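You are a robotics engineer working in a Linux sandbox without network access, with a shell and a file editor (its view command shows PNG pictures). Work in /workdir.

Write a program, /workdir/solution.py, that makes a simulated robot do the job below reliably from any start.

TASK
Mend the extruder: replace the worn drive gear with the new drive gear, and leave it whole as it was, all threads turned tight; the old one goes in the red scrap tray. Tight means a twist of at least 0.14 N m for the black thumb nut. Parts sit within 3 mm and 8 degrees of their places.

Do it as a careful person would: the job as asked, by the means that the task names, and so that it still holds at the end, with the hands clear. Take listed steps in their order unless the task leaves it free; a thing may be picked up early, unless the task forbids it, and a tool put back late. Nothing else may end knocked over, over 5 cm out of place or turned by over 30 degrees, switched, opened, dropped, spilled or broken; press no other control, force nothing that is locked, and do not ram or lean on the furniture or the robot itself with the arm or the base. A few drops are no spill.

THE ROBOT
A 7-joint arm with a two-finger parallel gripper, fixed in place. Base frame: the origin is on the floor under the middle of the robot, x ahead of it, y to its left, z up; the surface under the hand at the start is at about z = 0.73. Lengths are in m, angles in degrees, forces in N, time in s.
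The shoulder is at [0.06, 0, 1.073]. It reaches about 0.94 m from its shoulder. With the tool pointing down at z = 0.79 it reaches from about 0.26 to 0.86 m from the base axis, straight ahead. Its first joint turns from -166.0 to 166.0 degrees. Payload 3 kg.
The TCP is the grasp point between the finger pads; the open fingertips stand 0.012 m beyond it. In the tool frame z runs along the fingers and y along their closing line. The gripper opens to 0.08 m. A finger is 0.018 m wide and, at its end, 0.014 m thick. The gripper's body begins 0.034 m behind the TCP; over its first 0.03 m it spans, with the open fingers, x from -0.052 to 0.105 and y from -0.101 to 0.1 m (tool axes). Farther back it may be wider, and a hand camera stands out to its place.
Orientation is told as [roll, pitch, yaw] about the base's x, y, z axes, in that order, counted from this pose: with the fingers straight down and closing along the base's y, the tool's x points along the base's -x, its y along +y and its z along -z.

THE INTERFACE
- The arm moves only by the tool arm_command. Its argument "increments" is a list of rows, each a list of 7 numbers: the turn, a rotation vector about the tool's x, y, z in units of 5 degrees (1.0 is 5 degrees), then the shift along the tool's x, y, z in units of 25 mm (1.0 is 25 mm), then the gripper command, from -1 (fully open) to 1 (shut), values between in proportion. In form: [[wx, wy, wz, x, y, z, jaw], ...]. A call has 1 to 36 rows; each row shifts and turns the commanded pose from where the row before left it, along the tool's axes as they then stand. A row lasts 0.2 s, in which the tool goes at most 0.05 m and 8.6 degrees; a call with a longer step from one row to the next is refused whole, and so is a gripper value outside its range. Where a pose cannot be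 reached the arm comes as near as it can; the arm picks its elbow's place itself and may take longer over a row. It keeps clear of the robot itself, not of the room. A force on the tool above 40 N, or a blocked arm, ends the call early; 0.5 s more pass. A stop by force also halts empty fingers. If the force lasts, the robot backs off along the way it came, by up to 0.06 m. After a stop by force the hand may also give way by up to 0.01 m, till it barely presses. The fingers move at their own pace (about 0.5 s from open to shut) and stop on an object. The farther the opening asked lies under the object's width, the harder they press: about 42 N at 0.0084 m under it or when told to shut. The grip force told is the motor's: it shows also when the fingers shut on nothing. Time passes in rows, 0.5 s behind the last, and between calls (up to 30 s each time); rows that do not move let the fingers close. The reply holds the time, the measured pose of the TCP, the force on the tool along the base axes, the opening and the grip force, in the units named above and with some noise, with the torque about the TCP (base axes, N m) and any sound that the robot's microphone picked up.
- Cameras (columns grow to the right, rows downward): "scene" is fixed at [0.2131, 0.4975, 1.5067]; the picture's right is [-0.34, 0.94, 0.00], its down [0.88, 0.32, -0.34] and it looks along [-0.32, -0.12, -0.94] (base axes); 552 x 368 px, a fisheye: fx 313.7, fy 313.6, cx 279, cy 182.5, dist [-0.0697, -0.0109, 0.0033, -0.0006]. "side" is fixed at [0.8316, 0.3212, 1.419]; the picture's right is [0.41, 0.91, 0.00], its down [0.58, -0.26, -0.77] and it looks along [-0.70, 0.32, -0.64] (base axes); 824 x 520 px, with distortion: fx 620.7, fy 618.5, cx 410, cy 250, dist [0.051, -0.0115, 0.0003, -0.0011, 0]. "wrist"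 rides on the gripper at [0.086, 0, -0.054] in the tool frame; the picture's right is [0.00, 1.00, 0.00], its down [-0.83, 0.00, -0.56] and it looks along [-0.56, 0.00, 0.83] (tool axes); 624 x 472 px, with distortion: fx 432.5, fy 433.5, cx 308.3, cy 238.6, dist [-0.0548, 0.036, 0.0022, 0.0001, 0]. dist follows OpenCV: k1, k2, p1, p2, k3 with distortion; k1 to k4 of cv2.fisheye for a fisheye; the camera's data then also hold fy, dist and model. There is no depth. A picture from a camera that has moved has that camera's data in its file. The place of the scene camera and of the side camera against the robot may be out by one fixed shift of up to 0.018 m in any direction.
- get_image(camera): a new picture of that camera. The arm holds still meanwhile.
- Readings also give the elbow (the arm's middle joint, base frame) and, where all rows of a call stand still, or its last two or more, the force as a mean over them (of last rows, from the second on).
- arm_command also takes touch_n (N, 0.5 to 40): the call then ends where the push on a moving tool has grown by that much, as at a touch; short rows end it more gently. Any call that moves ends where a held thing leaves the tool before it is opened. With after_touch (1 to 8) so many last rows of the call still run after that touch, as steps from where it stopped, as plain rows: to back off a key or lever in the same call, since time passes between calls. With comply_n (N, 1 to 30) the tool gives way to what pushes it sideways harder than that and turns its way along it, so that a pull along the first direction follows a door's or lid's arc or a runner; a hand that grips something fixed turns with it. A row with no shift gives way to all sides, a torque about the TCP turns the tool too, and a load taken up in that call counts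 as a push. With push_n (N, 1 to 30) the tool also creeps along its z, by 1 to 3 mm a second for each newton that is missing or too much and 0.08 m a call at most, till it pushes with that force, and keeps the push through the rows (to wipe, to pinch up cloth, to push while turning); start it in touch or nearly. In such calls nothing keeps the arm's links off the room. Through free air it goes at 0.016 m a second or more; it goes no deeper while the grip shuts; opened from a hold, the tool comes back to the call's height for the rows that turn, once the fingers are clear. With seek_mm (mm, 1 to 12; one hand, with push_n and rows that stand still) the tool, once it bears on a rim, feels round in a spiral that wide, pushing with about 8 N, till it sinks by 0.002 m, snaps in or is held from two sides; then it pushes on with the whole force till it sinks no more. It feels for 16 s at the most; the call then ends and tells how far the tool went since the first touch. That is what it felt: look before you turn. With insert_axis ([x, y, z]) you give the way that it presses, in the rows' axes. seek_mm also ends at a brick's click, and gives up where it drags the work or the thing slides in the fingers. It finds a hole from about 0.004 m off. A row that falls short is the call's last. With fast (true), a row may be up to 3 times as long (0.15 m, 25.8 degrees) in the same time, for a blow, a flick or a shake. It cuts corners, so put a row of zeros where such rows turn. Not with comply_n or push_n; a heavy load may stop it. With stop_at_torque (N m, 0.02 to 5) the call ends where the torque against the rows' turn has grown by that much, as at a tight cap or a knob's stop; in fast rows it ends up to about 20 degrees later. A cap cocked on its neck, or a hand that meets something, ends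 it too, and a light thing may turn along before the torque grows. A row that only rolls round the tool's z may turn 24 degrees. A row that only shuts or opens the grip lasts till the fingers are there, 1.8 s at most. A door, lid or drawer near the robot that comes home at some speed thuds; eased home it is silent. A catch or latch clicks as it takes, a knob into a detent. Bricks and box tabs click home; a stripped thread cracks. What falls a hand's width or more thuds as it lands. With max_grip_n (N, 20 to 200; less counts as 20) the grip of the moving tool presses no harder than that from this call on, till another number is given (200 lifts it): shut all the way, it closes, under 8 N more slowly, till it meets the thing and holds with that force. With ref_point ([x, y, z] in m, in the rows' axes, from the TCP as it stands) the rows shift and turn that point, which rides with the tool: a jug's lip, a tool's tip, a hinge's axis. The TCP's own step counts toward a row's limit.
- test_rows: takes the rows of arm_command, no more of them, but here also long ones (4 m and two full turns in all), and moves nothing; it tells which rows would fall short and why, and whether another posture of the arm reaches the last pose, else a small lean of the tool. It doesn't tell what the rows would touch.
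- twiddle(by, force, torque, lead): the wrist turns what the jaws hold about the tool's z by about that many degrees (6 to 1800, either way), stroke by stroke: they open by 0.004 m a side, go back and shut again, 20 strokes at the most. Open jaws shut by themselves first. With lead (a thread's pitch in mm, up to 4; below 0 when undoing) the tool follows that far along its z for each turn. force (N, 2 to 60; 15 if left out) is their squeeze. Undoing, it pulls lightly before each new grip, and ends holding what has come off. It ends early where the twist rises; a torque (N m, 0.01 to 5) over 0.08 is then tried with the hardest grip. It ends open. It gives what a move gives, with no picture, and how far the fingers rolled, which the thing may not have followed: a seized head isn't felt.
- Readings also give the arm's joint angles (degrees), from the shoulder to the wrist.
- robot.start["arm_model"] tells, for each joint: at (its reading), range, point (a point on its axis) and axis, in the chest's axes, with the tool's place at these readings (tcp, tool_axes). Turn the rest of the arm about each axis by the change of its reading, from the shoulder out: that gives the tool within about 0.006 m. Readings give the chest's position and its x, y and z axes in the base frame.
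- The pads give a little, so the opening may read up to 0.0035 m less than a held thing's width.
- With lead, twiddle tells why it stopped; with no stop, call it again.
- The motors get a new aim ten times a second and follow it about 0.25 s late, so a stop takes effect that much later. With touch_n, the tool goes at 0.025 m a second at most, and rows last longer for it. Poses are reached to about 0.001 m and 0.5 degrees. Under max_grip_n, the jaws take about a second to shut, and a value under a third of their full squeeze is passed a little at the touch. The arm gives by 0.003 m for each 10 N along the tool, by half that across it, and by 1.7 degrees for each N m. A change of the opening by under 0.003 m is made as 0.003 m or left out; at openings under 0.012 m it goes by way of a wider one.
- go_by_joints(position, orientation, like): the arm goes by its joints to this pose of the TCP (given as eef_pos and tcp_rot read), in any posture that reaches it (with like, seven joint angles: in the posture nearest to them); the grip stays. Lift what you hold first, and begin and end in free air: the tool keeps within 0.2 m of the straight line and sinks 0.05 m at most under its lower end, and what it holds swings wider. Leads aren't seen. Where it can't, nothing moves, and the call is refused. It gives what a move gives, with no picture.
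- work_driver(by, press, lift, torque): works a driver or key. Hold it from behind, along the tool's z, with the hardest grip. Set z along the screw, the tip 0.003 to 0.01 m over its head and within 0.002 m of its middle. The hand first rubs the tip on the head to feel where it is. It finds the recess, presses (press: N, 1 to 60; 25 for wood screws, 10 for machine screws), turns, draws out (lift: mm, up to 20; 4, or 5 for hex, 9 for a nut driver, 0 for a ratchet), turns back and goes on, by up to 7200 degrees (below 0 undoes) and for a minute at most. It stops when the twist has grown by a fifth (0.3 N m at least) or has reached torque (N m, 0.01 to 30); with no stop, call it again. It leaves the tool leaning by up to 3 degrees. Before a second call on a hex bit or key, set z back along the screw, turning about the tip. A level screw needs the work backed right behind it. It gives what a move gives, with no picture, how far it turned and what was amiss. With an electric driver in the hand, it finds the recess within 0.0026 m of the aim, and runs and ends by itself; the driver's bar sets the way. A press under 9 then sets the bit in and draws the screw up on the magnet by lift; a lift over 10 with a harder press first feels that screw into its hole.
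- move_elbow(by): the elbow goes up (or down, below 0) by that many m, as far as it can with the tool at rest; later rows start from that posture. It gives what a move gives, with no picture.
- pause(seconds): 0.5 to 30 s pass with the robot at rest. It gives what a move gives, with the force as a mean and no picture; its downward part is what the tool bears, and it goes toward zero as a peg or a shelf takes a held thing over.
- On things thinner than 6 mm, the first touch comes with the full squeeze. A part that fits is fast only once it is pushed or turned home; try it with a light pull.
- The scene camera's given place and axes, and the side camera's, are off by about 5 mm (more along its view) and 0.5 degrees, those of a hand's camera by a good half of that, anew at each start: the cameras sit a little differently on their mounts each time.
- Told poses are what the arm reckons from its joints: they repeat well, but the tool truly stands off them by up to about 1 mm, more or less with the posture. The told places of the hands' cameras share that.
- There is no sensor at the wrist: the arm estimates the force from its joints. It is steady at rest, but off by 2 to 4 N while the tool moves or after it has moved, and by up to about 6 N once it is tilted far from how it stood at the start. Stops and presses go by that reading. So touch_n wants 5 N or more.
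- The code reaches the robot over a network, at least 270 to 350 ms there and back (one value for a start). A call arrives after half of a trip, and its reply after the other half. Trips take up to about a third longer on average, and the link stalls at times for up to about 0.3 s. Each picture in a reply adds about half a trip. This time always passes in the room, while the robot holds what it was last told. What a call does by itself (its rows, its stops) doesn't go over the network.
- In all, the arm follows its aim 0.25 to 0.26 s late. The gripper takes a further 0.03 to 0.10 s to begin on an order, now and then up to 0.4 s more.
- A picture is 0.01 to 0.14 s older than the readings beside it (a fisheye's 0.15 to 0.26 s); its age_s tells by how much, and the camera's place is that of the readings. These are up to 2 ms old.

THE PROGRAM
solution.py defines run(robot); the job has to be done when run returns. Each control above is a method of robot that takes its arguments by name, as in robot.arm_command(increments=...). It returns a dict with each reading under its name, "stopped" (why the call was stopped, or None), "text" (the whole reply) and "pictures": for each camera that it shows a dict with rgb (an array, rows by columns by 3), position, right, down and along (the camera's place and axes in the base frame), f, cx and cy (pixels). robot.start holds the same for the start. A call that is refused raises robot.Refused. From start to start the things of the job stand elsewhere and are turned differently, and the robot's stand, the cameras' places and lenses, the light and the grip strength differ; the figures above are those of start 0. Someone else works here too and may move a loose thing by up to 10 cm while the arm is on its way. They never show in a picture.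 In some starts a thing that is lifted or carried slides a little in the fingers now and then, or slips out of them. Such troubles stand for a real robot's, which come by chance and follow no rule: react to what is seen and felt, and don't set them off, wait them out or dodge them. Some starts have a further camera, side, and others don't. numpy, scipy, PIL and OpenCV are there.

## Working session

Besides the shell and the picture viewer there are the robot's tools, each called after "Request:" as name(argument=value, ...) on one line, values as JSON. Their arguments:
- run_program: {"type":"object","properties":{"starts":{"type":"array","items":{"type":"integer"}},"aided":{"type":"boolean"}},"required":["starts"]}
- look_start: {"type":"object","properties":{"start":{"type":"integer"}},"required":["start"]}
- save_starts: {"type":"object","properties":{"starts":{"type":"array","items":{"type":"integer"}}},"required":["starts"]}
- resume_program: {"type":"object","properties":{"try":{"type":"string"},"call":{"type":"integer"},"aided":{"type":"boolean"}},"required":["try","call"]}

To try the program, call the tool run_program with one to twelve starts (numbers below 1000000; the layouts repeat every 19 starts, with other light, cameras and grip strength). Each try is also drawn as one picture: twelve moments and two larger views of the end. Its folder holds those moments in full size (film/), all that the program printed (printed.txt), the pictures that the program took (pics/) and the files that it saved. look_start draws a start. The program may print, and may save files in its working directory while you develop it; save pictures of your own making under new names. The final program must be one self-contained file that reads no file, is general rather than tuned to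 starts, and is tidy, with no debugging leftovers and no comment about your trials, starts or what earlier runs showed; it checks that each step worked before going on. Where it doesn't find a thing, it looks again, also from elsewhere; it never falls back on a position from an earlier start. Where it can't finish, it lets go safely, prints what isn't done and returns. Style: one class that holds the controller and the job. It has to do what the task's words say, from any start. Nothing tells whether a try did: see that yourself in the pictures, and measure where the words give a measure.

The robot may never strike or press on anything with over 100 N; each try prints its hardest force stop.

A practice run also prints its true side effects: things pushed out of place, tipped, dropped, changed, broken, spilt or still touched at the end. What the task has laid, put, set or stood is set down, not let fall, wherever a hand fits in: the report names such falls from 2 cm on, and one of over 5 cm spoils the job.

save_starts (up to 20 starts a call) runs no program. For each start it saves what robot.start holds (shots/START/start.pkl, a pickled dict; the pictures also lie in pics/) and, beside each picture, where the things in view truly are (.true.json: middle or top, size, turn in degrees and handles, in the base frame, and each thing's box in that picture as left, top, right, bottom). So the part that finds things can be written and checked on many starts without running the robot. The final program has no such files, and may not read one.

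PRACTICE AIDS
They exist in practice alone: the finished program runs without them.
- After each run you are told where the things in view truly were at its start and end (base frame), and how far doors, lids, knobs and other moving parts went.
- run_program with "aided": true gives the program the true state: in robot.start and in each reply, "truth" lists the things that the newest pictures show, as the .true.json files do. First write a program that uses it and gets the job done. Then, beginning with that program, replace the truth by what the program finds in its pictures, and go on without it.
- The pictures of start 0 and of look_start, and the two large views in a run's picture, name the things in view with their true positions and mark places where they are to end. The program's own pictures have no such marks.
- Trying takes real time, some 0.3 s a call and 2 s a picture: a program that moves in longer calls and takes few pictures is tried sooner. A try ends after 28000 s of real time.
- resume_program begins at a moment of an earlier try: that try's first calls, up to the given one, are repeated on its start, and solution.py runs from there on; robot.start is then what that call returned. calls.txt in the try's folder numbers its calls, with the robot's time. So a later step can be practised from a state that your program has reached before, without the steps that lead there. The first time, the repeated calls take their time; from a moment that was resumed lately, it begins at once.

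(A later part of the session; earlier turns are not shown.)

```bash
cd /workdir; mkdir -p dev; cat > dev/truth.py <<'E'
import pickle,json,glob,numpy as np
def truth(s):
    seen={}
    for f in glob.glob(f'/workdir/shots/{s}/pics/*.true.json'):
        for o in json.load(open(f))['things']:
            o={k:v for k,v in o.items() if k!='box'}
            seen[json.dumps(o)]=o
    return list(seen.values())
def get(t,n): return [o for o in t if o['name']==n]
if __name__=='__main__':
  import sys
  for s in map(int,sys.argv[1:]):
    d=pickle.load(open(f'/workdir/shots/{s}/start.pkl','rb'))
    t=truth(s)
    c=get(t,'extruder cover')[0]; g=get(t,'new drive gear'); tr=get(t,'red scrap tray'); l=get(t,'extruder leaflet')
    a=np.radians(c['yaw']); R=np.array([[np.cos(a),np.sin(a)],[-np.sin(a),np.cos(a)]])
    loc=lambda p:np.round(R@(np.array(p[:2])-c['centre'][:2]),3)
    print(s,list(d['pictures']),'ext',c['centre'][:2],c['yaw'],'r%.2f'%np.hypot(c['centre'][0]-.06,c['centre'][1]),'gear',loc(g[0]['centre']) if g else None,'tray',loc(tr[0].get('top',tr[0].get('centre'))) if tr else None,'leaf',(loc(l[0]['centre']),l[0]['yaw']-c['yaw']) if l else None,'j',d['joint angles'])
E
python3 dev/truth.py $(seq 0 18)
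python3 -c "
from PIL import Image
im=Image.open('shots/0/pics/000_side.png'); im.crop((440,50,824,400)).resize((1344,1225),Image.LANCZOS).save('dev/a.png')
ims=[Image.open(f'shots/{s}/pics/000_side.png').resize((412,260)) for s in range(19)]
W=Image.new('RGB',(412*4,260*5))
for i,m in enumerate(ims): W.paste(m,(i%4*412,i//4*260))
W.save('dev/b.png')
"
```

```text
0 ['scene', 'wrist', 'side'] ext [0.284, 0.69] -11.0 r0.73 gear [-0.074 -0.12 ] tray [0.19 0.02] leaf None j [72.9, -25.8, 29.2, 137.4, 13.5, 66.1, 94.1]
1 ['scene', 'wrist', 'side'] ext [0.319, 0.723] -9.0 r0.77 gear [-0.081 -0.046] tray [0.101 0.036] leaf None j [73.6, -8.3, 0.4, 122.0, 0.1, 66.2, 73.9]
2 ['scene', 'wrist', 'side'] ext [0.051, 0.728] 10.0 r0.73 gear [-0.064 -0.07 ] tray [0.13  0.029] leaf None j [67.7, -12.3, 0.8, 138.1, 0.1, 54.2, 68.4]
3 ['scene', 'wrist', 'side'] ext [0.251, 0.675] -5.0 r0.70 gear [-0.21  -0.015] tray [-0.063 -0.099] leaf None j [36.3, -17.7, 1.8, 141.1, 0.7, 56.6, 37.7]
4 ['scene', 'wrist', 'side'] ext [0.533, -0.396] -99.0 r0.62 gear [-0.031  0.053] tray [ 0.023 -0.099] leaf None j [-6.7, -42.2, -11.3, 158.3, -8.4, 63.6, -11.4]
5 ['scene', 'wrist', 'side'] ext [0.16, 0.733] 8.0 r0.74 gear [-0.049 -0.187] tray [ 0.086 -0.075] leaf None j [68.1, -28.5, 0.1, 156.0, -0.1, 52.3, 68.2]
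6 ['scene', 'wrist', 'side'] ext [0.077, 0.737] 9.0 r0.74 gear [ 0.103 -0.033] tray [-0.008 -0.106] leaf None j [64.9, -35.9, 27.3, 143.8, 16.7, 69.7, 81.8]
7 ['scene', 'wrist', 'side'] ext [0.19, 0.741] -1.0 r0.75 gear [-0.16  -0.057] tray [0.126 0.022] leaf None j [57.9, -10.9, 41.5, 125.7, 8.1, 62.8, 95.2]
8 ['scene', 'wrist', 'side'] ext [0.172, 0.768] 1.0 r0.78 gear [-0.087 -0.054] tray [0.063 0.069] leaf None j [59.6, -19.2, 31.2, 139.1, 11.7, 58.1, 83.2]
9 ['scene', 'wrist', 'side'] ext [0.265, 0.593] -4.0 r0.63 gear [-0.025 -0.119] tray [0.117 0.018] leaf None j [59.7, -27.1, 36.5, 148.9, 19.3, 55.0, 81.7]
10 ['scene', 'wrist', 'side'] ext [0.534, -0.363] -101.0 r0.60 gear [-0.175 -0.058] tray [-0.015 -0.103] leaf (array([-0.085,  0.196]), 8.0) j [-21.6, -30.6, -1.2, 158.2, -0.8, 52.3, -22.0]
11 ['scene', 'wrist', 'side'] ext [0.582, -0.298] -93.0 r0.60 gear [-0.01  -0.107] tray [0.118 0.003] leaf (array([-0.005,  0.218]), 7.0) j [13.2, -24.2, -43.8, 141.9, -19.7, 57.6, -17.2]
12 ['scene', 'wrist', 'side'] ext [0.228, 0.615] -8.0 r0.64 gear [-0.09   0.007] tray [ 0.062 -0.078] leaf None j [56.3, -13.4, 47.1, 129.7, 11.3, 60.1, 96.8]
13 ['scene', 'wrist', 'side'] ext [0.246, 0.7] -3.0 r0.72 gear [-0.216 -0.126] tray [ 0.097 -0.076] leaf None j [74.5, -16.6, 1.4, 145.0, 0.5, 51.6, 75.6]
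14 ['scene', 'wrist', 'side'] ext [0.241, 0.746] -8.0 r0.77 gear [ 0.089 -0.084] tray [ 0.133 -0.007] leaf None j [61.3, -4.2, 1.9, 119.1, 0.2, 65.0, 63.2]
15 ['scene', 'wrist', 'side'] ext [0.197, 0.625] -6.0 r0.64 gear [-0.12 -0.11] tray [0.19  0.022] leaf None j [47.0, -15.6, 55.8, 133.8, 15.6, 56.1, 92.8]
16 ['scene', 'wrist', 'side'] ext [0.601, -0.129] -88.0 r0.56 gear [-0.115  0.053] tray [-0.01 -0.11] leaf None j [-22.9, -31.6, -16.6, 144.4, -9.4, 66.4, -33.4]
17 ['scene', 'wrist', 'side'] ext [0.323, 0.694] -4.0 r0.74 gear [-0.09   0.056] tray [ 0.055 -0.089] leaf None j [71.2, -10.8, 0.1, 124.8, 0.0, 66.0, 71.3]
18 ['scene', 'wrist', 'side'] ext [0.554, 0.538] -35.0 r0.73 gear [ 0.051 -0.051] tray [-0.107 -0.036] leaf None j [73.8, -24.7, 11.1, 148.9, 5.6, 55.6, 80.8]
```

View /workdir/dev/a.png

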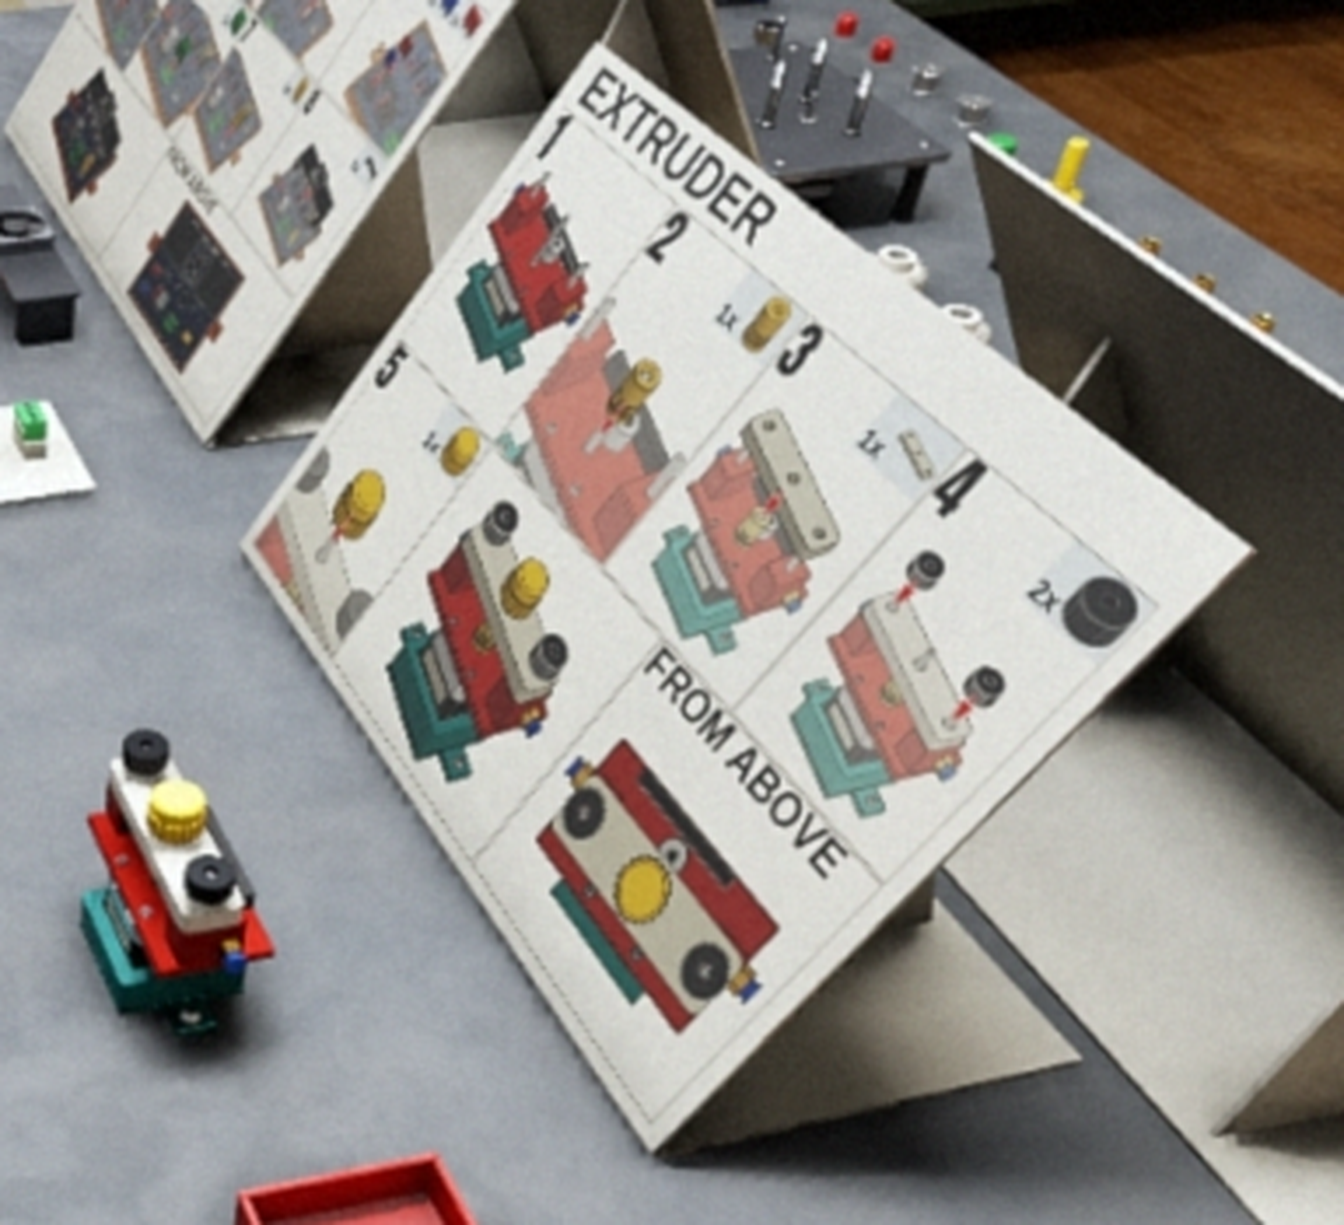

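View /workdir/dev/b.png

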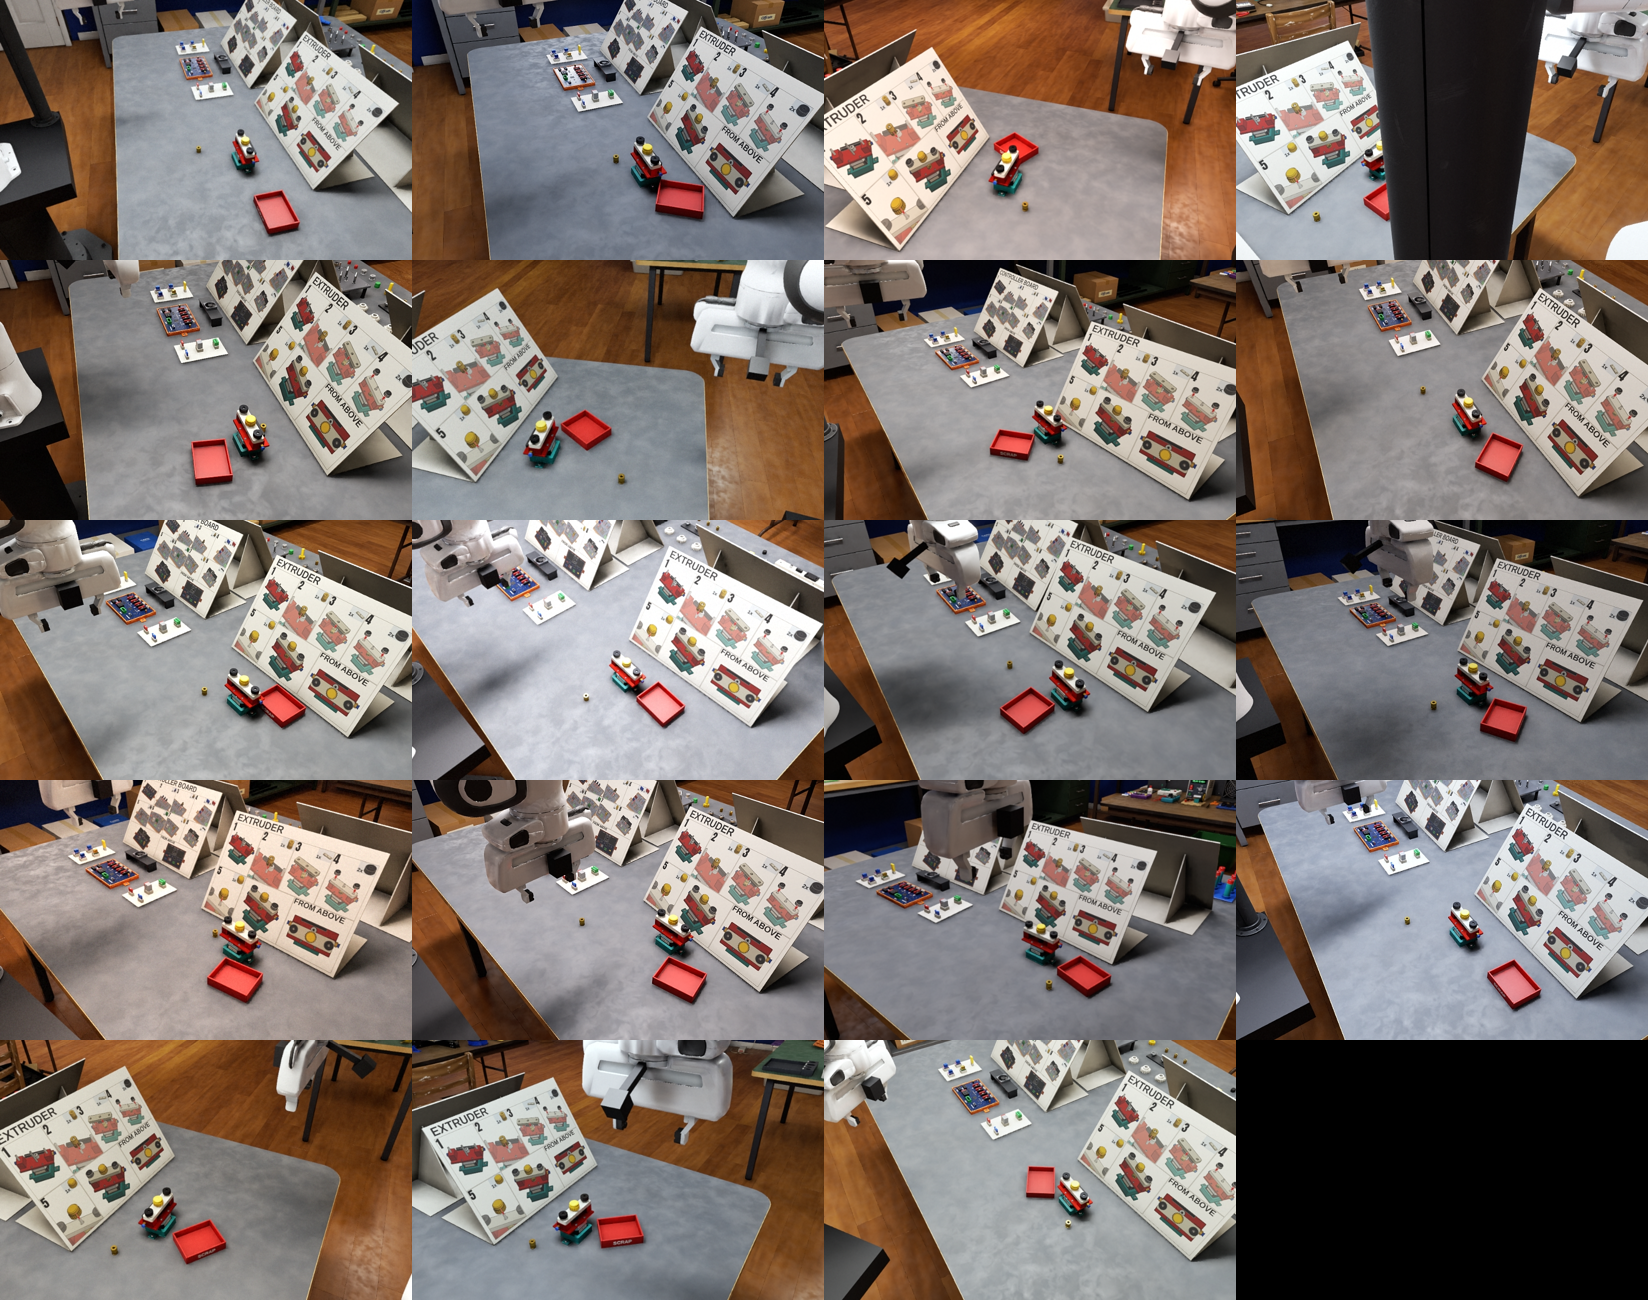

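```bash
cd /workdir; cat > dev/base.py <<'E'
import numpy as np, cv2, pickle, time
from scipy.spatial.transform import Rotation as Rot
DOWN=np.diag([-1.,1.,-1.])
def tool_rot(yaw,pitch=0.,roll=0.):
    return Rot.from_euler('z',yaw,degrees=True).as_matrix()@Rot.from_euler('xy',[roll,pitch],degrees=True).as_matrix()@DOWN
class B:
    def __init__(s,robot):
        s.r=robot; s.last=robot.start; s.jaw=-1.; s.n=0; s.log=[]
    @property
    def p(s): return np.array(s.last['eef_pos'],float)
    @property
    def R(s): return Rot.from_euler('xyz',s.last['tcp_rot'],degrees=True).as_matrix()@DOWN
    def show(s,tag):
        l=s.last
        print(tag,'t',l['time'],l['eef_pos'],l['tcp_rot'],'F',l['ft_force'],'T',l['wrist_torque'],'w',l['gripper_width'],l['grip_force'],'j',l['joint angles'],'stop',l['stopped'], list(l.get('pictures',{})))
        ex=[x for x in l['text'].split('\n') if not x.startswith(('time','eef_pos','tcp_rot','ft_force:','wrist_torque','gripper_width','grip_force','joint angles','elbow','chest'))]
        if ex: print('     ',ex)
    def rows(s,p,R,step=0.03,turn=7.):
        p0,R0=s.p,s.R
        rv=Rot.from_matrix(R0.T@R).as_rotvec()
        n=max(1,int(np.ceil(max(np.linalg.norm(p-p0)/step,np.degrees(np.linalg.norm(rv))/turn))))
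        out=[]
        for i in range(n):
            Ri=R0@Rot.from_rotvec(rv*i/n).as_matrix()
            out.append([*(np.degrees(rv)/n/5),*(Ri.T@(p-p0)/n/0.025),s.jaw])
        return [[float(x) for x in r] for r in out]
    def move(s,p,R=None,step=0.03,turn=7.,tag='move',**k):
        R=s.R if R is None else R
        rows=s.rows(np.array(p,float),R,step,turn)
        while rows:
            s.last=s.r.arm_command(increments=rows[:36],**k); rows=rows[36:]
            if s.last['stopped']: break
        s.show(tag)
    def grip(s,w,tag='grip',**k):
        s.jaw=float(np.clip(1-w/0.04,-1,1))
        s.last=s.r.arm_command(increments=[[0,0,0,0,0,0,s.jaw]],**k); s.show(tag)
    def do(s,name,**k):
        s.last=getattr(s.r,name)(**k); s.show(name+str(k))
    def snap(s,tag,cam='wrist'):
        r=s.r.get_image(camera=cam)
        pic=r['pictures'][cam]
        cv2.imwrite(f'{tag}.png',pic['rgb'][...,::-1])
        pickle.dump({k:v for k,v in r.items()},open(f'{tag}.pkl','wb'))
        return r
    def things(s,name):
        return [o for o in s.r.start['truth'] if o['name']==name] 
E
cat > dev/e1.py <<'E'
def run(robot):
    b=B(robot)
    print(robot.start['truth'])
    c=b.things('extruder cover')[0]; g=b.things('new drive gear')[0]
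    C=np.array(c['centre']); G=np.array(g['centre']); ey=c['yaw']+90
    def view(T,yaw,dist,pitch,tag):
        R=tool_rot(yaw,pitch)
        cam=np.array([0.086,0,-0.054]); al=np.array([-0.56,0,0.83])
        b.move(T-R@(cam+al*dist),R)
        b.snap(tag)
    b.move([b.p[0],b.p[1],1.08])
    view(C,ey,0.35,0,'v0')
    u=np.array([np.cos(np.radians(ey)),np.sin(np.radians(ey)),0])
    view(C+u*0.21+[0,0,0.06],ey,0.34,-15,'leaf')
    view(C,ey,0.2,0,'v1')
    view(C,ey,0.13,0,'v2')
    view(C,ey+60,0.13,0,'v3')
    view(C,ey-60,0.13,0,'v4')
    view(C,ey,0.2,0,'v5')
    view(C,ey,0.17,25,'v6')
    view(C,ey,0.2,0,'v7')
    view(G,ey,0.25,0,'g0')
    view(G,ey,0.11,0,'g1')
    view(G,ey,0.15,25,'g2')
    view(G,ey,0.25,0,'g3')
    print(b.last['text'])
E
cat dev/base.py dev/e1.py > solution.py
```

```text
(no output)
```

Request:
run_program(starts=[0], aided=true)

```text
start 0: the program ran to its end; ended at 40 s after 27 calls; force stops 0; side effects: none; picture: runs/002_start0/film.png
truly, at the start (base frame, m): new drive gear middle [0.188, 0.586, 0.739], turned -101.0 degrees; extruder cover middle [0.284, 0.69, 0.801], turned -11.0 degrees; black thumb nut middle [0.245, 0.697, 0.813], turned -11.0 degrees; black thumb nut middle [0.322, 0.682, 0.813], turned -11.0 degrees; feed knob middle [0.284, 0.69, 0.817], turned -11.0 degrees; worn drive gear middle [0.284, 0.69, 0.786], turned -11.0 degrees; red scrap tray top [0.474, 0.673, 0.734], turned -11.0 degrees
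truly, at the end (base frame, m): new drive gear middle [0.188, 0.586, 0.739], turned -101.0 degrees; extruder cover middle [0.284, 0.69, 0.801], turned -11.0 degrees; black thumb nut middle [0.245, 0.697, 0.813], turned -11.0 degrees; black thumb nut middle [0.322, 0.682, 0.813], turned -11.0 degrees; feed knob middle [0.284, 0.69, 0.817], turned -11.0 degrees; worn drive gear middle [0.284, 0.69, 0.786], turned -11.0 degrees; red scrap tray top [0.474, 0.673, 0.734], turned -11.0 degrees; blue fuse middle [-0.083, 0.714, 0.749], turned -11.0 degrees; red scrap tray middle [0.474, 0.673, 0.742], turned -11.0 degrees; grey relay middle [-0.099, 0.766, 0.753], turned -11.0 degrees; red fuse middle [-0.134, 0.724, 0.749], turned -11.0 degrees; fuse holder middle [-0.098, 0.77, 0.738], turned -11.0 degrees; extruder leaflet middle [0.265, 0.937, 0.863], turned -9.0 degrees; green terminal plug middle [-0.088, 0.819, 0.748], turned -11.0 degrees
6.6] stop None []
      ["joints allow a turn about the tool's z of: [200.0, -160.0]"]
move t 20.6 [0.2961, 0.6939, 0.854] [0.2, 0.3, 18.5] F [-0.1, -1.2, -0.2] T [0.13, 0.11, -0.03] w 0.08 0.0 j [72.4, 47.4, -1.6, 79.6, 1.8, 53.1, 51.7] stop None []
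      ["joints allow a turn about the tool's z of: [80.0, -280.0]"]
move t 23.9 [0.2786, 0.6647, 0.9126] [-0.5, -0.2, 79.8] F [-0.9, -0.6, 0.3] T [0.23, 0.02, 0.01] w 0.08 0.1 j [64.9, 36.3, 8.5, 90.3, -6.7, 53.7, -4.0] stop None []
      ["joints allow a turn about the tool's z of: [150.0, -230.0]"]
move t 26.3 [0.2863, 0.7016, 0.8923] [0.3, 17.6, 79.0] F [-1.3, 0.1, -1.1] T [0.05, 0.01, 0.22] w 0.08 0.0 j [70.1, 66.9, 6.7, 36.2, -7.5, 94.7, -4.7] stop None []
      ['out of reach, approached as far as the arm can: row 3 (row 3: the arm is stretched; short by 0.003 m and 1.0 degrees)', "joints allow a turn about the tool's z of: [130.0, -210.0]"]
move t 28.6 [0.2795, 0.6639, 0.9133] [0.0, -0.1, 78.9] F [-1.7, -0.6, -1.6] T [0.09, -0.11, -0.12] w 0.08 0.1 j [64.3, 36.4, 9.0, 90.1, -6.6, 54.0, -3.5] stop None []
      ["joints allow a turn about the tool's z of: [150.0, -230.0]"]
move t 31.3 [0.1767, 0.5335, 0.8923] [-0.1, -0.1, 79.0] F [0.6, -0.9, 1.0] T [0.27, 0.25, 0.0] w 0.08 0.0 j [65.0, 15.4, 12.5, 128.1, -5.6, 36.9, 2.6] stop None []
      ["joints allow a turn about the tool's z of: [120.0, -240.0]"]
move t 33.8 [0.1933, 0.6097, 0.7763] [0.0, 0.1, 79.0] F [-0.4, -1.1, -0.2] T [0.13, 0.1, -0.01] w 0.08 0.1 j [69.4, 39.6, 8.2, 108.7, -9.7, 32.5, 5.0] stop None []
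      ["joints allow a turn about the tool's z of: [150.0, -240.0]"]
move t 36.1 [0.1937, 0.617, 0.8014] [-0.1, 25.1, 79.1] F [-2.6, -0.1, -1.9] T [-0.12, -0.2, 0.32] w 0.08 0.1 j [71.2, 50.2, 8.9, 80.9, -7.4, 74.6, 2.9] stop None []
      ["joints allow a turn about the tool's z of: [130.0, -230.0]"]
move t 38.8 [0.1777, 0.5322, 0.893] [0.0, 0.0, 79.0] F [-0.7, -0.5, -0.5] T [0.23, 0.18, -0.05] w 0.08 0.0 j [65.3, 15.2, 12.1, 128.2, -5.3, 37.1, 2.2] stop None []
      ["joints allow a turn about the tool's z of: [120.0, -240.0]"]
time: 38.8
eef_pos: [0.1777, 0.5322, 0.893]
tcp_rot: [0.0, 0.0, 79.0]
ft_force: [-0.7, -0.5, -0.5]
wrist_torque: [0.23, 0.18, -0.05]
gripper_width: 0.08
grip_force: 0.0
joint angles: [65.3, 15.2, 12.1, 128.2, -5.3, 37.1, 2.2]
elbow: [0.111, 0.1532, 1.3571]
joints allow a turn about the tool's z of: [120.0, -240.0]
chest position: [-0.0001, -0.0001, 1.0729]
chest axes: [[1.0, 0.0, 0.0], [0.0, 1.0, 0.0], [0.0, 0.0, 1.0]]
```

```bash
cd /workdir; ls -R runs/002_start0 | head -80; cat runs/002_start0/calls.txt; cut -c1-300 runs/002_start0/printed.txt | head -20; cat > dev/mont.py <<'E'
import sys,cv2,numpy as np
out=sys.argv[1]; cols=int(sys.argv[2]); sc=float(sys.argv[3])
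ims=[]
for f in sys.argv[4:]:
    m=cv2.imread(f); m=cv2.resize(m,None,fx=sc,fy=sc,interpolation=cv2.INTER_CUBIC if sc>1 else cv2.INTER_AREA)
    cv2.putText(m,'/'.join(f.split('/')[-2:]),(4,14),0,0.45,(0,255,0),1); ims.append(m)
h=max(m.shape[0] for m in ims); w=max(m.shape[1] for m in ims)
W=np.zeros((h*((len(ims)+cols-1)//cols),w*cols,3),np.uint8)
for i,m in enumerate(ims): W[i//cols*h:i//cols*h+m.shape[0],i%cols*w:i%cols*w+m.shape[1]]=m
cv2.imwrite(out,W)
E
```

```text
runs/002_start0:
calls.txt
film
film.png
g0.pkl
g0.png
g1.pkl
g1.png
g2.pkl
g2.png
g3.pkl
g3.png
leaf.pkl
leaf.png
pics
printed.txt
solution.py
v0.pkl
v0.png
v1.pkl
v1.png
v2.pkl
v2.png
v3.pkl
v3.png
v4.pkl
v4.png
v5.pkl
v5.png
v6.pkl
v6.png
v7.pkl
v7.png

runs/002_start0/film:
00_0s.png
01_7s.png
02_7s.png
03_12s.png
04_21s.png
05_21s.png
06_26s.png
07_26s.png
08_31s.png
09_37s.png
10_37s.png
11_40s.png

runs/002_start0/pics:
000_scene.json
000_scene.png
000_side.json
000_side.png
000_wrist.json
000_wrist.png
003_wrist.json
003_wrist.png
006_wrist.json
006_wrist.png
008_wrist.json
008_wrist.png
010_wrist.json
010_wrist.png
013_wrist.json
013_wrist.png
016_wrist.json
016_wrist.png
018_wrist.json
018_wrist.png
021_wrist.json
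021_wrist.png
023_wrist.json
023_wrist.png
026_wrist.json
026_wrist.png
028_wrist.json
028_wrist.png
030_wrist.json
030_wrist.png
033_wrist.json
1 1.0 s arm_command
2 4.5 s arm_command
3 4.9 s get_image
4 7.3 s arm_command
5 7.7 s get_image
6 10.0 s arm_command
7 10.4 s get_image
8 12.1 s arm_command
9 12.4 s get_image
10 15.4 s arm_command
11 15.8 s get_image
12 20.6 s arm_command
13 21.0 s get_image
14 23.9 s arm_command
15 24.3 s get_image
16 26.3 s arm_command
17 26.7 s get_image
18 28.6 s arm_command
19 29.0 s get_image
20 31.3 s arm_command
21 31.7 s get_image
22 33.8 s arm_command
23 34.2 s get_image
24 36.1 s arm_command
25 36.5 s get_image
26 38.8 s arm_command
27 39.2 s get_image
[{'name': 'new drive gear', 'centre': [0.188, 0.586, 0.739], 'size': [0.014, 0.014, 0.019], 'yaw': -101.0, 'tilt': 0, 'foot_top_z': [0.73, 0.749]}, {'name': 'extruder cover', 'centre': [0.284, 0.69, 0.801], 'size': [0.096, 0.026, 0.009], 'yaw': -11.0, 'tilt': 0, 'foot_top_z': [0.797, 0.806]}, {'name
move t 1.0 [-0.0529, 0.4109, 1.0799] [0.0, 0.0, 0.0] F [0.8, -1.4, 0.6] T [0.18, 0.27, 0.0] w 0.08 0.1 j [72.7, -24.9, 30.1, 139.5, 13.7, 63.0, 94.2] stop None []
      ["joints allow a turn about the tool's z of: [10.0, -320.0]"]
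move t 4.5 [0.264, 0.5823, 1.0364] [-0.1, 0.3, 79.1] F [-2.1, -0.4, -0.4] T [0.08, -0.16, 0.08] w 0.08 0.0 j [58.7, 14.1, 13.1, 105.6, -3.7, 61.1, -5.9] stop None []
      ["joints allow a turn about the tool's z of: [130.0, -210.0]"]
move t 7.3 [0.2929, 0.7394, 1.056] [0.0, -15.2, 78.9] F [-1.7, -1.3, -1.2] T [0.23, 0.11, -0.17] w 0.08 0.0 j [64.3, 35.0, 10.8, 75.4, -5.5, 55.1, -4.0] stop None []
      ["joints allow a turn about the tool's z of: [130.0, -220.0]"]
move t 10.0 [0.2795, 0.6645, 0.913] [0.1, -0.2, 78.9] F [-0.4, 0.1, -1.2] T [0.08, 0.21, -0.04] w 0.08 0.0 j [63.4, 36.4, 10.1, 90.1, -7.3, 53.9, -3.1] stop None []
      ["joints allow a turn about the tool's z of: [150.0, -230.0]"]
move t 12.1 [0.2861, 0.7028, 0.8556] [0.1, 0.0, 78.9] F [-0.4, 0.3, -0.6] T [0.03, -0.06, -0.07] w 0.08 0.0 j [65.2, 48.8, 9.4, 77.5, -8.5, 54.4, -2.5] stop None []
      ["joints allow a turn about the tool's z of: [140.0, -220.0]"]
move t 15.4 [0.2747, 0.6989, 0.8543] [0.1, 0.4, 139.4] F [-0.3, -1.1, -0.8] T [0.15, 0.12, 0.04] w 0.08 0.0 j [57.9, 49.3, 20.3, 79.4, -19.2, 54.9, -56.6] stop None []
      ["joints allow a turn about the tool's z of: [200.0, -160.0]"]
move t 20.6 [0.2961, 0.6939, 0.854] [0.2, 0.3, 18.5] F [-0.1, -1.2, -0.2] T [0.13, 0.11, -0.03] w 0.08 0.0 j [72.4, 47.4, -1.6, 79.6, 1.8, 53.1, 51.7] stop None []
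      ["joints allow a turn about the tool's z of: [80.0, -280.0]"]
move t 23.9 [0.2786, 0.6647, 0.9126] [-0.5, -0.2, 79.8] F [-0.9, -0.6, 0.3] T [0.23, 0.02, 0.01] w 0.08 0.1 j [64.9, 36.3, 8.5, 90.3, -6.7, 53.7, -4.0] stop None []
      ["joints allow a turn about the tool's z of: [150.0, -230.0]"]
move t 26.3 [0.2863, 0.7016, 0.8923] [0.3, 17.6, 79.0] F [-1.3, 0.1, -1.1] T [0.05, 0.01, 0.22] w 0.08 0.0 j [70.1, 66.9, 6.7, 36.2, -7.5, 94.7, -4.7] stop None []
      ['out of reach, approached as far as the arm can: row 3 (row 3: the arm is stretched; short by 0.003 m and 1.0 degrees)', "joints allow a turn about the tool's z of: [130.0, -210.0]"]
move t 28.6 [0.2795, 0.6639, 0.9133] [0.0, -0.1, 78.9] F [-1.7, -0.6, -1.6] T [0.09, -0.11, -0.12] w 0.08 0.1 j [64.3, 36.4, 9.0, 90.1, -6.6, 54.0, -3.5] stop None []
```

```bash
cd /workdir/runs/002_start0; python3 ../../dev/mont.py ../../dev/a.png 2 1.4 v1.png v2.png v3.png v4.png;  python3 ../../dev/mont.py ../../dev/b.png 2 1.4 v0.png v6.png g1.png g2.png; python3 ../../dev/mont.py ../../dev/c.png 1 2.5 leaf.png
```

```text
(no output)
```

View /workdir/dev/a.png

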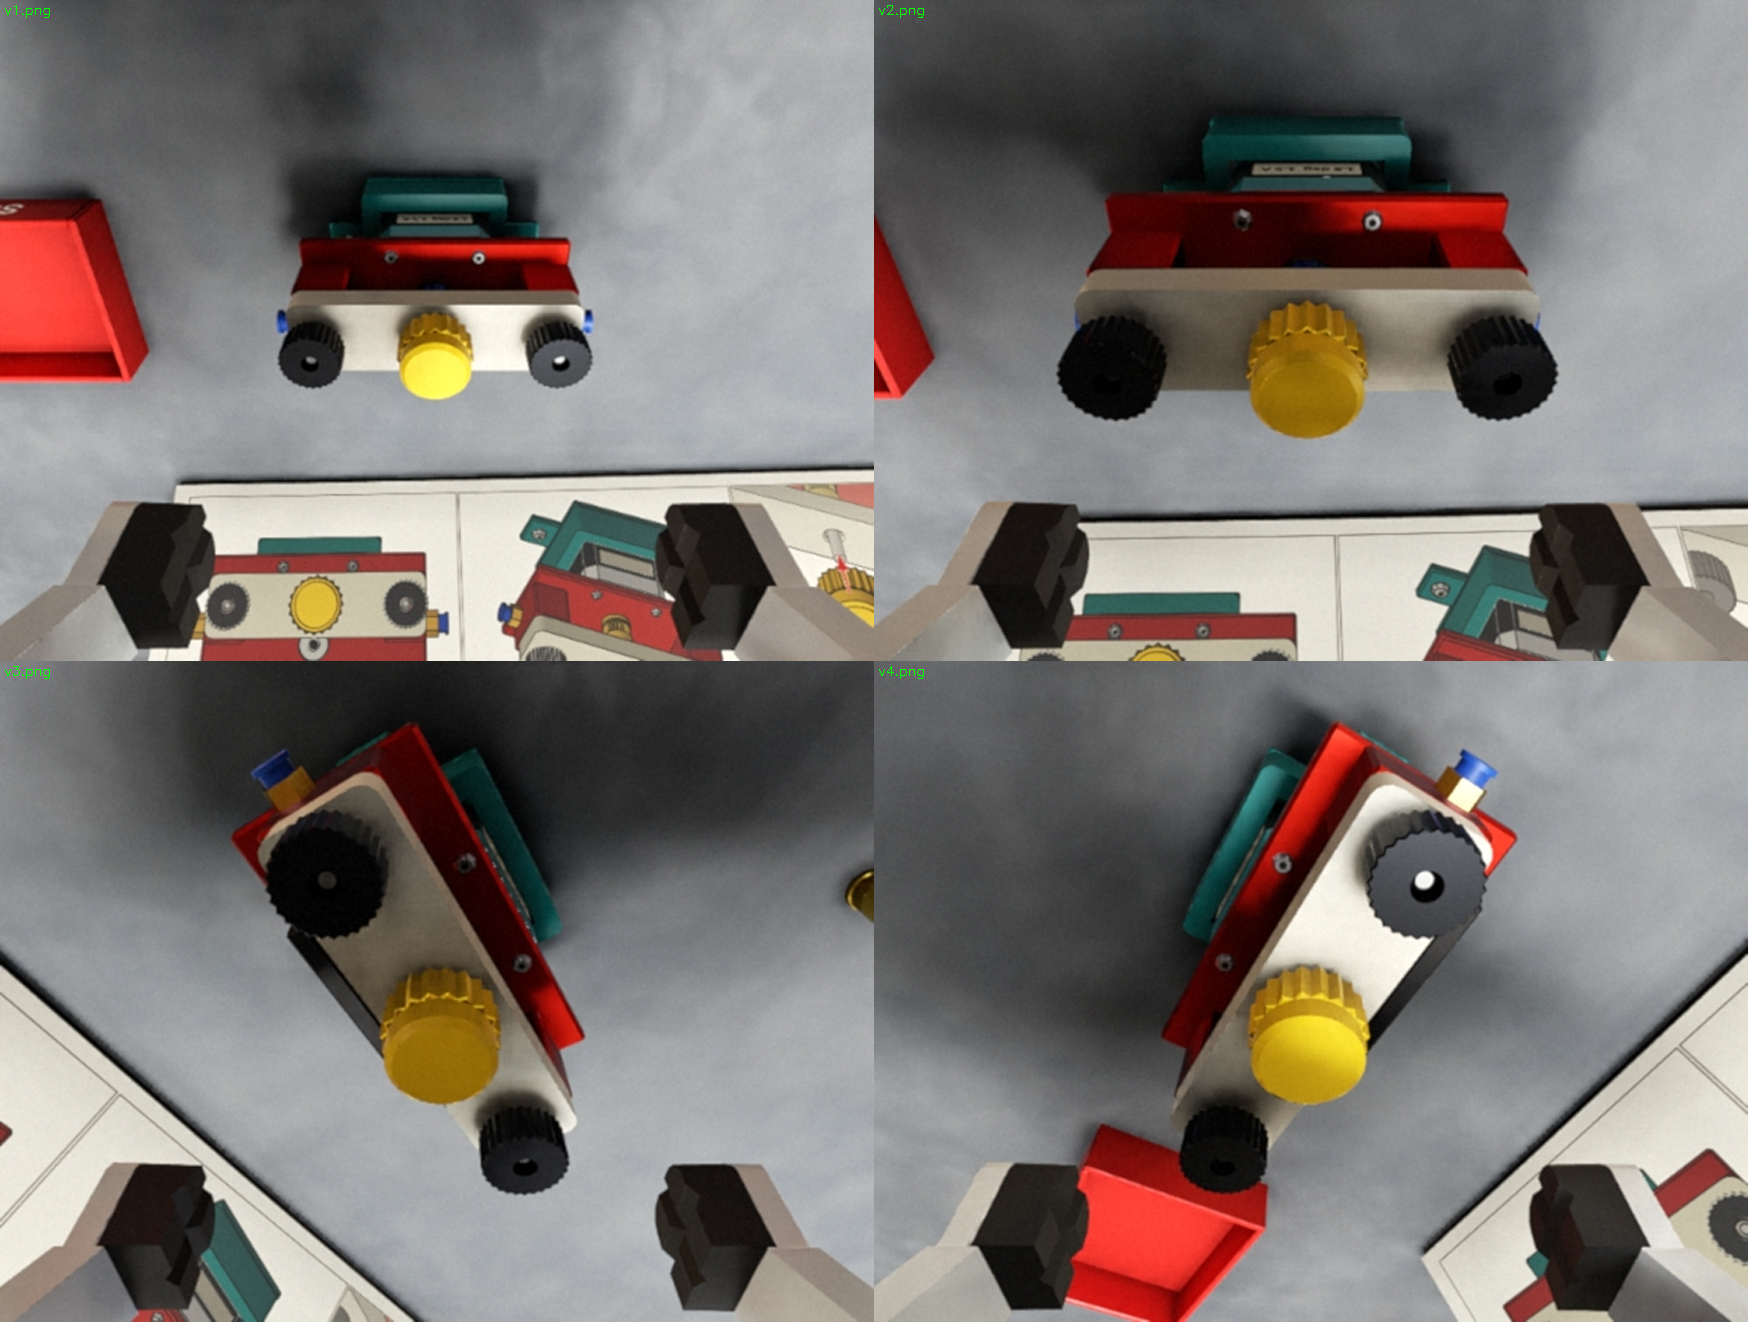

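View /workdir/dev/b.png

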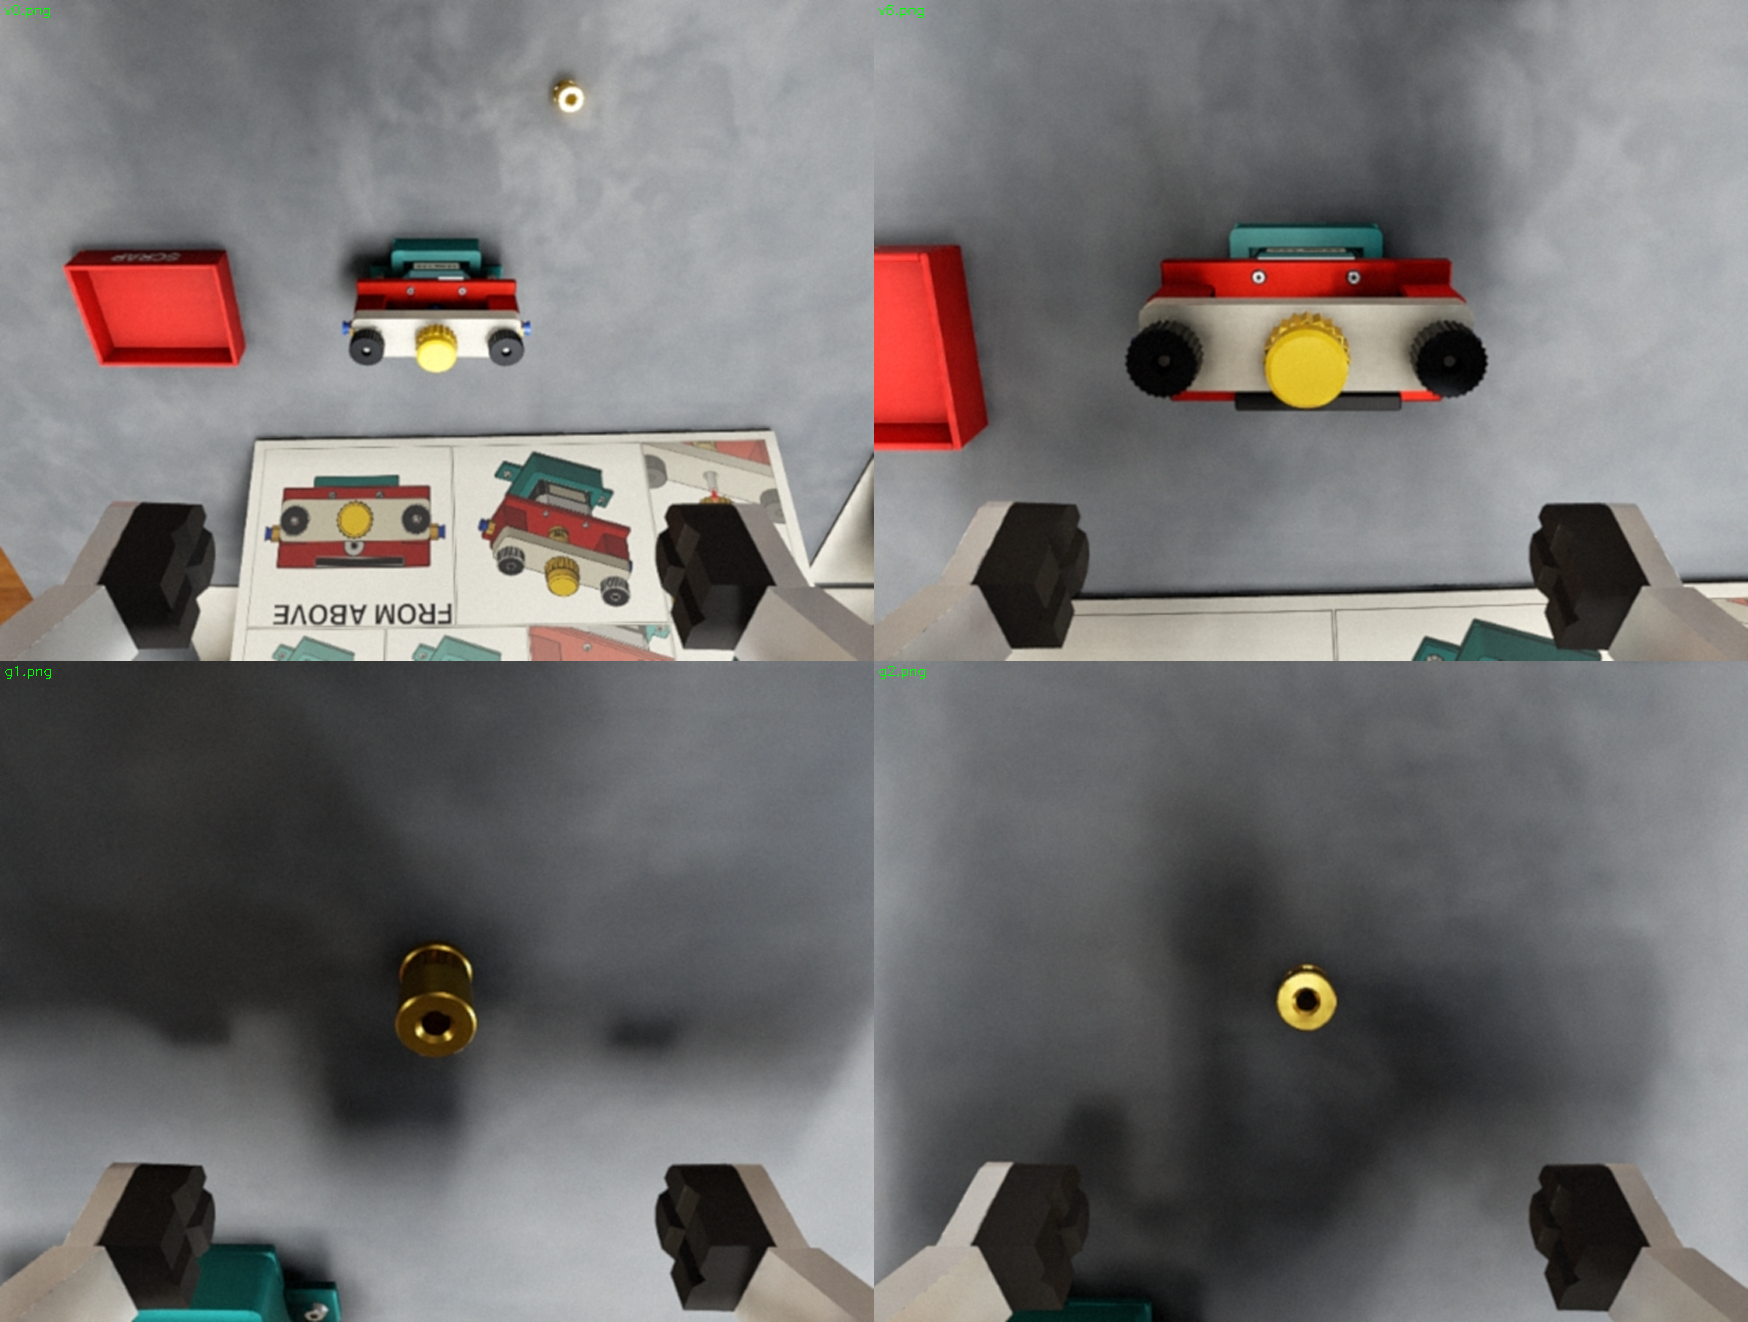

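View /workdir/dev/c.png

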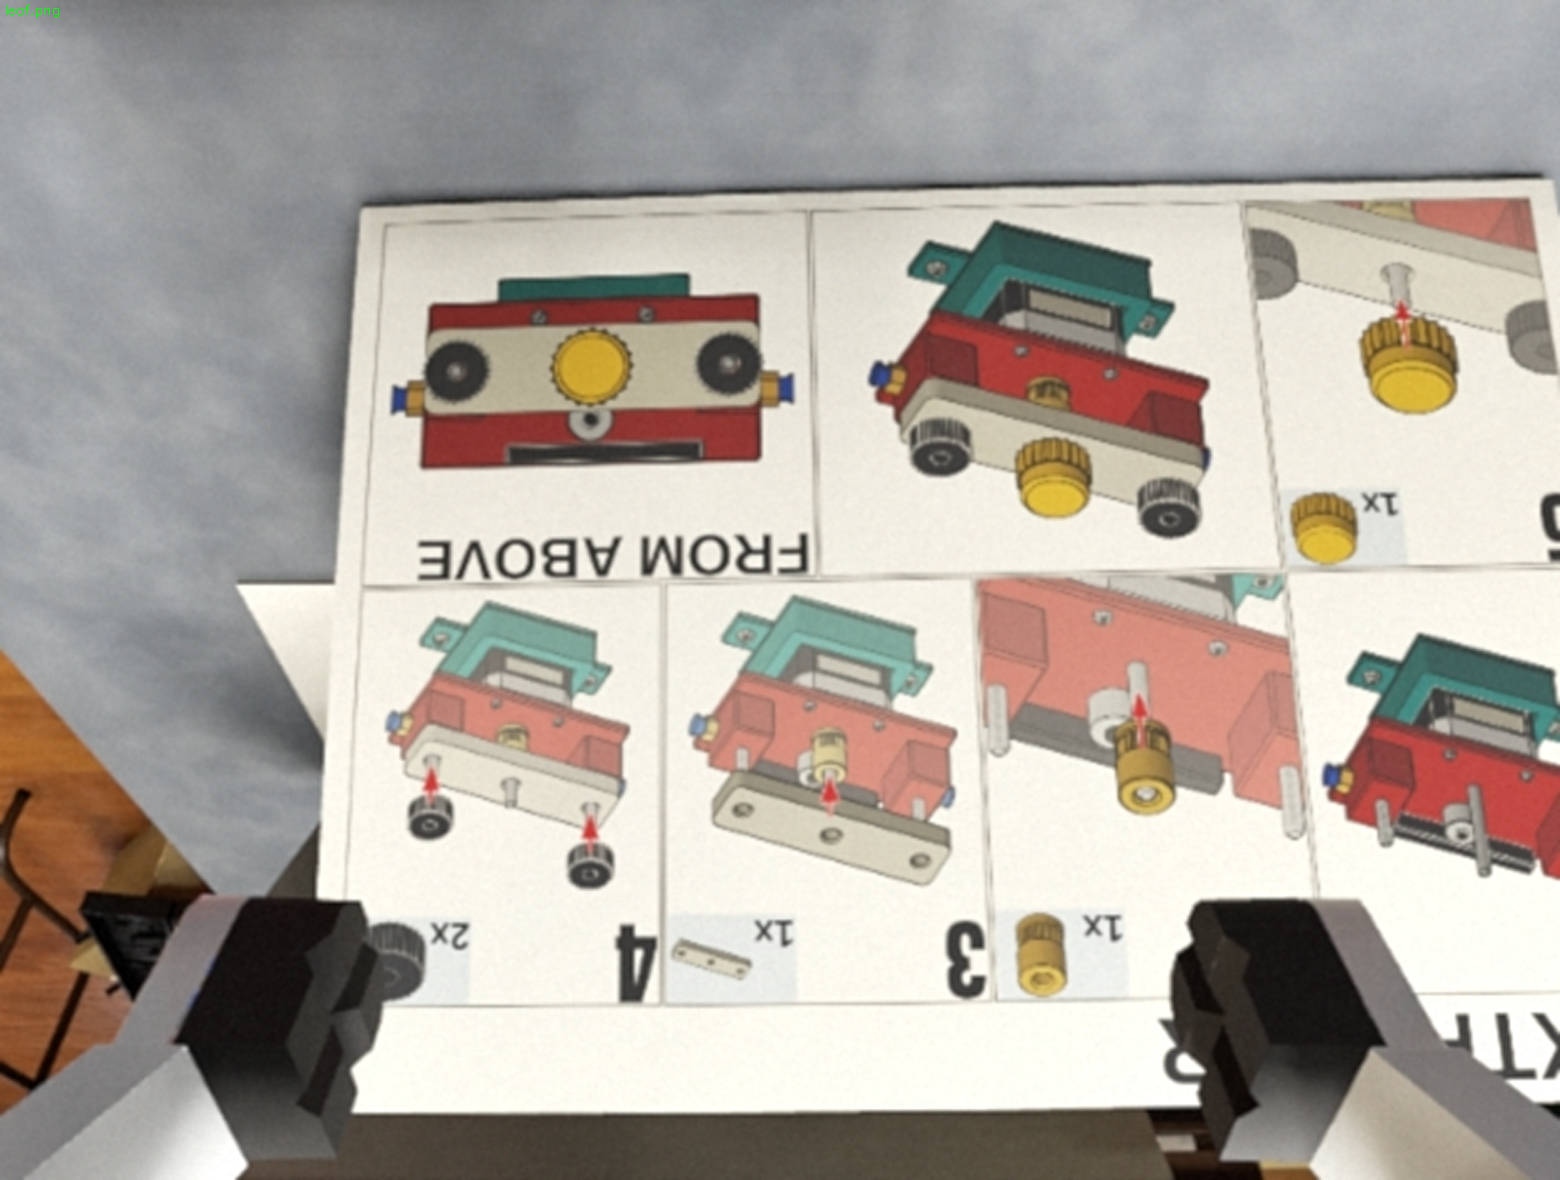

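```bash
cd /workdir/runs/002_start0; python3 -c "
import cv2,numpy as np
def cr(f,x,y,r,g=1.):
    m=cv2.imread(f)[max(0,y-r):y+r,max(0,x-r):x+r]; m=(255*(m/255.)**g).astype(np.uint8); return cv2.resize(m,(560,560),interpolation=cv2.INTER_CUBIC)
a=np.hstack([cr('g1.png',311,242,50,.55),cr('g2.png',309,242,30),cr('g0.png',309,240,25,.7)])
b=np.hstack([cr('g1.png',100,400,70,.5),cr('g2.png',515,400,70,.5),cr('leaf.png',455,300,50)])
cv2.imwrite('../../dev/a.png',np.vstack([a,b]))
"
```

```text
(no output)
```

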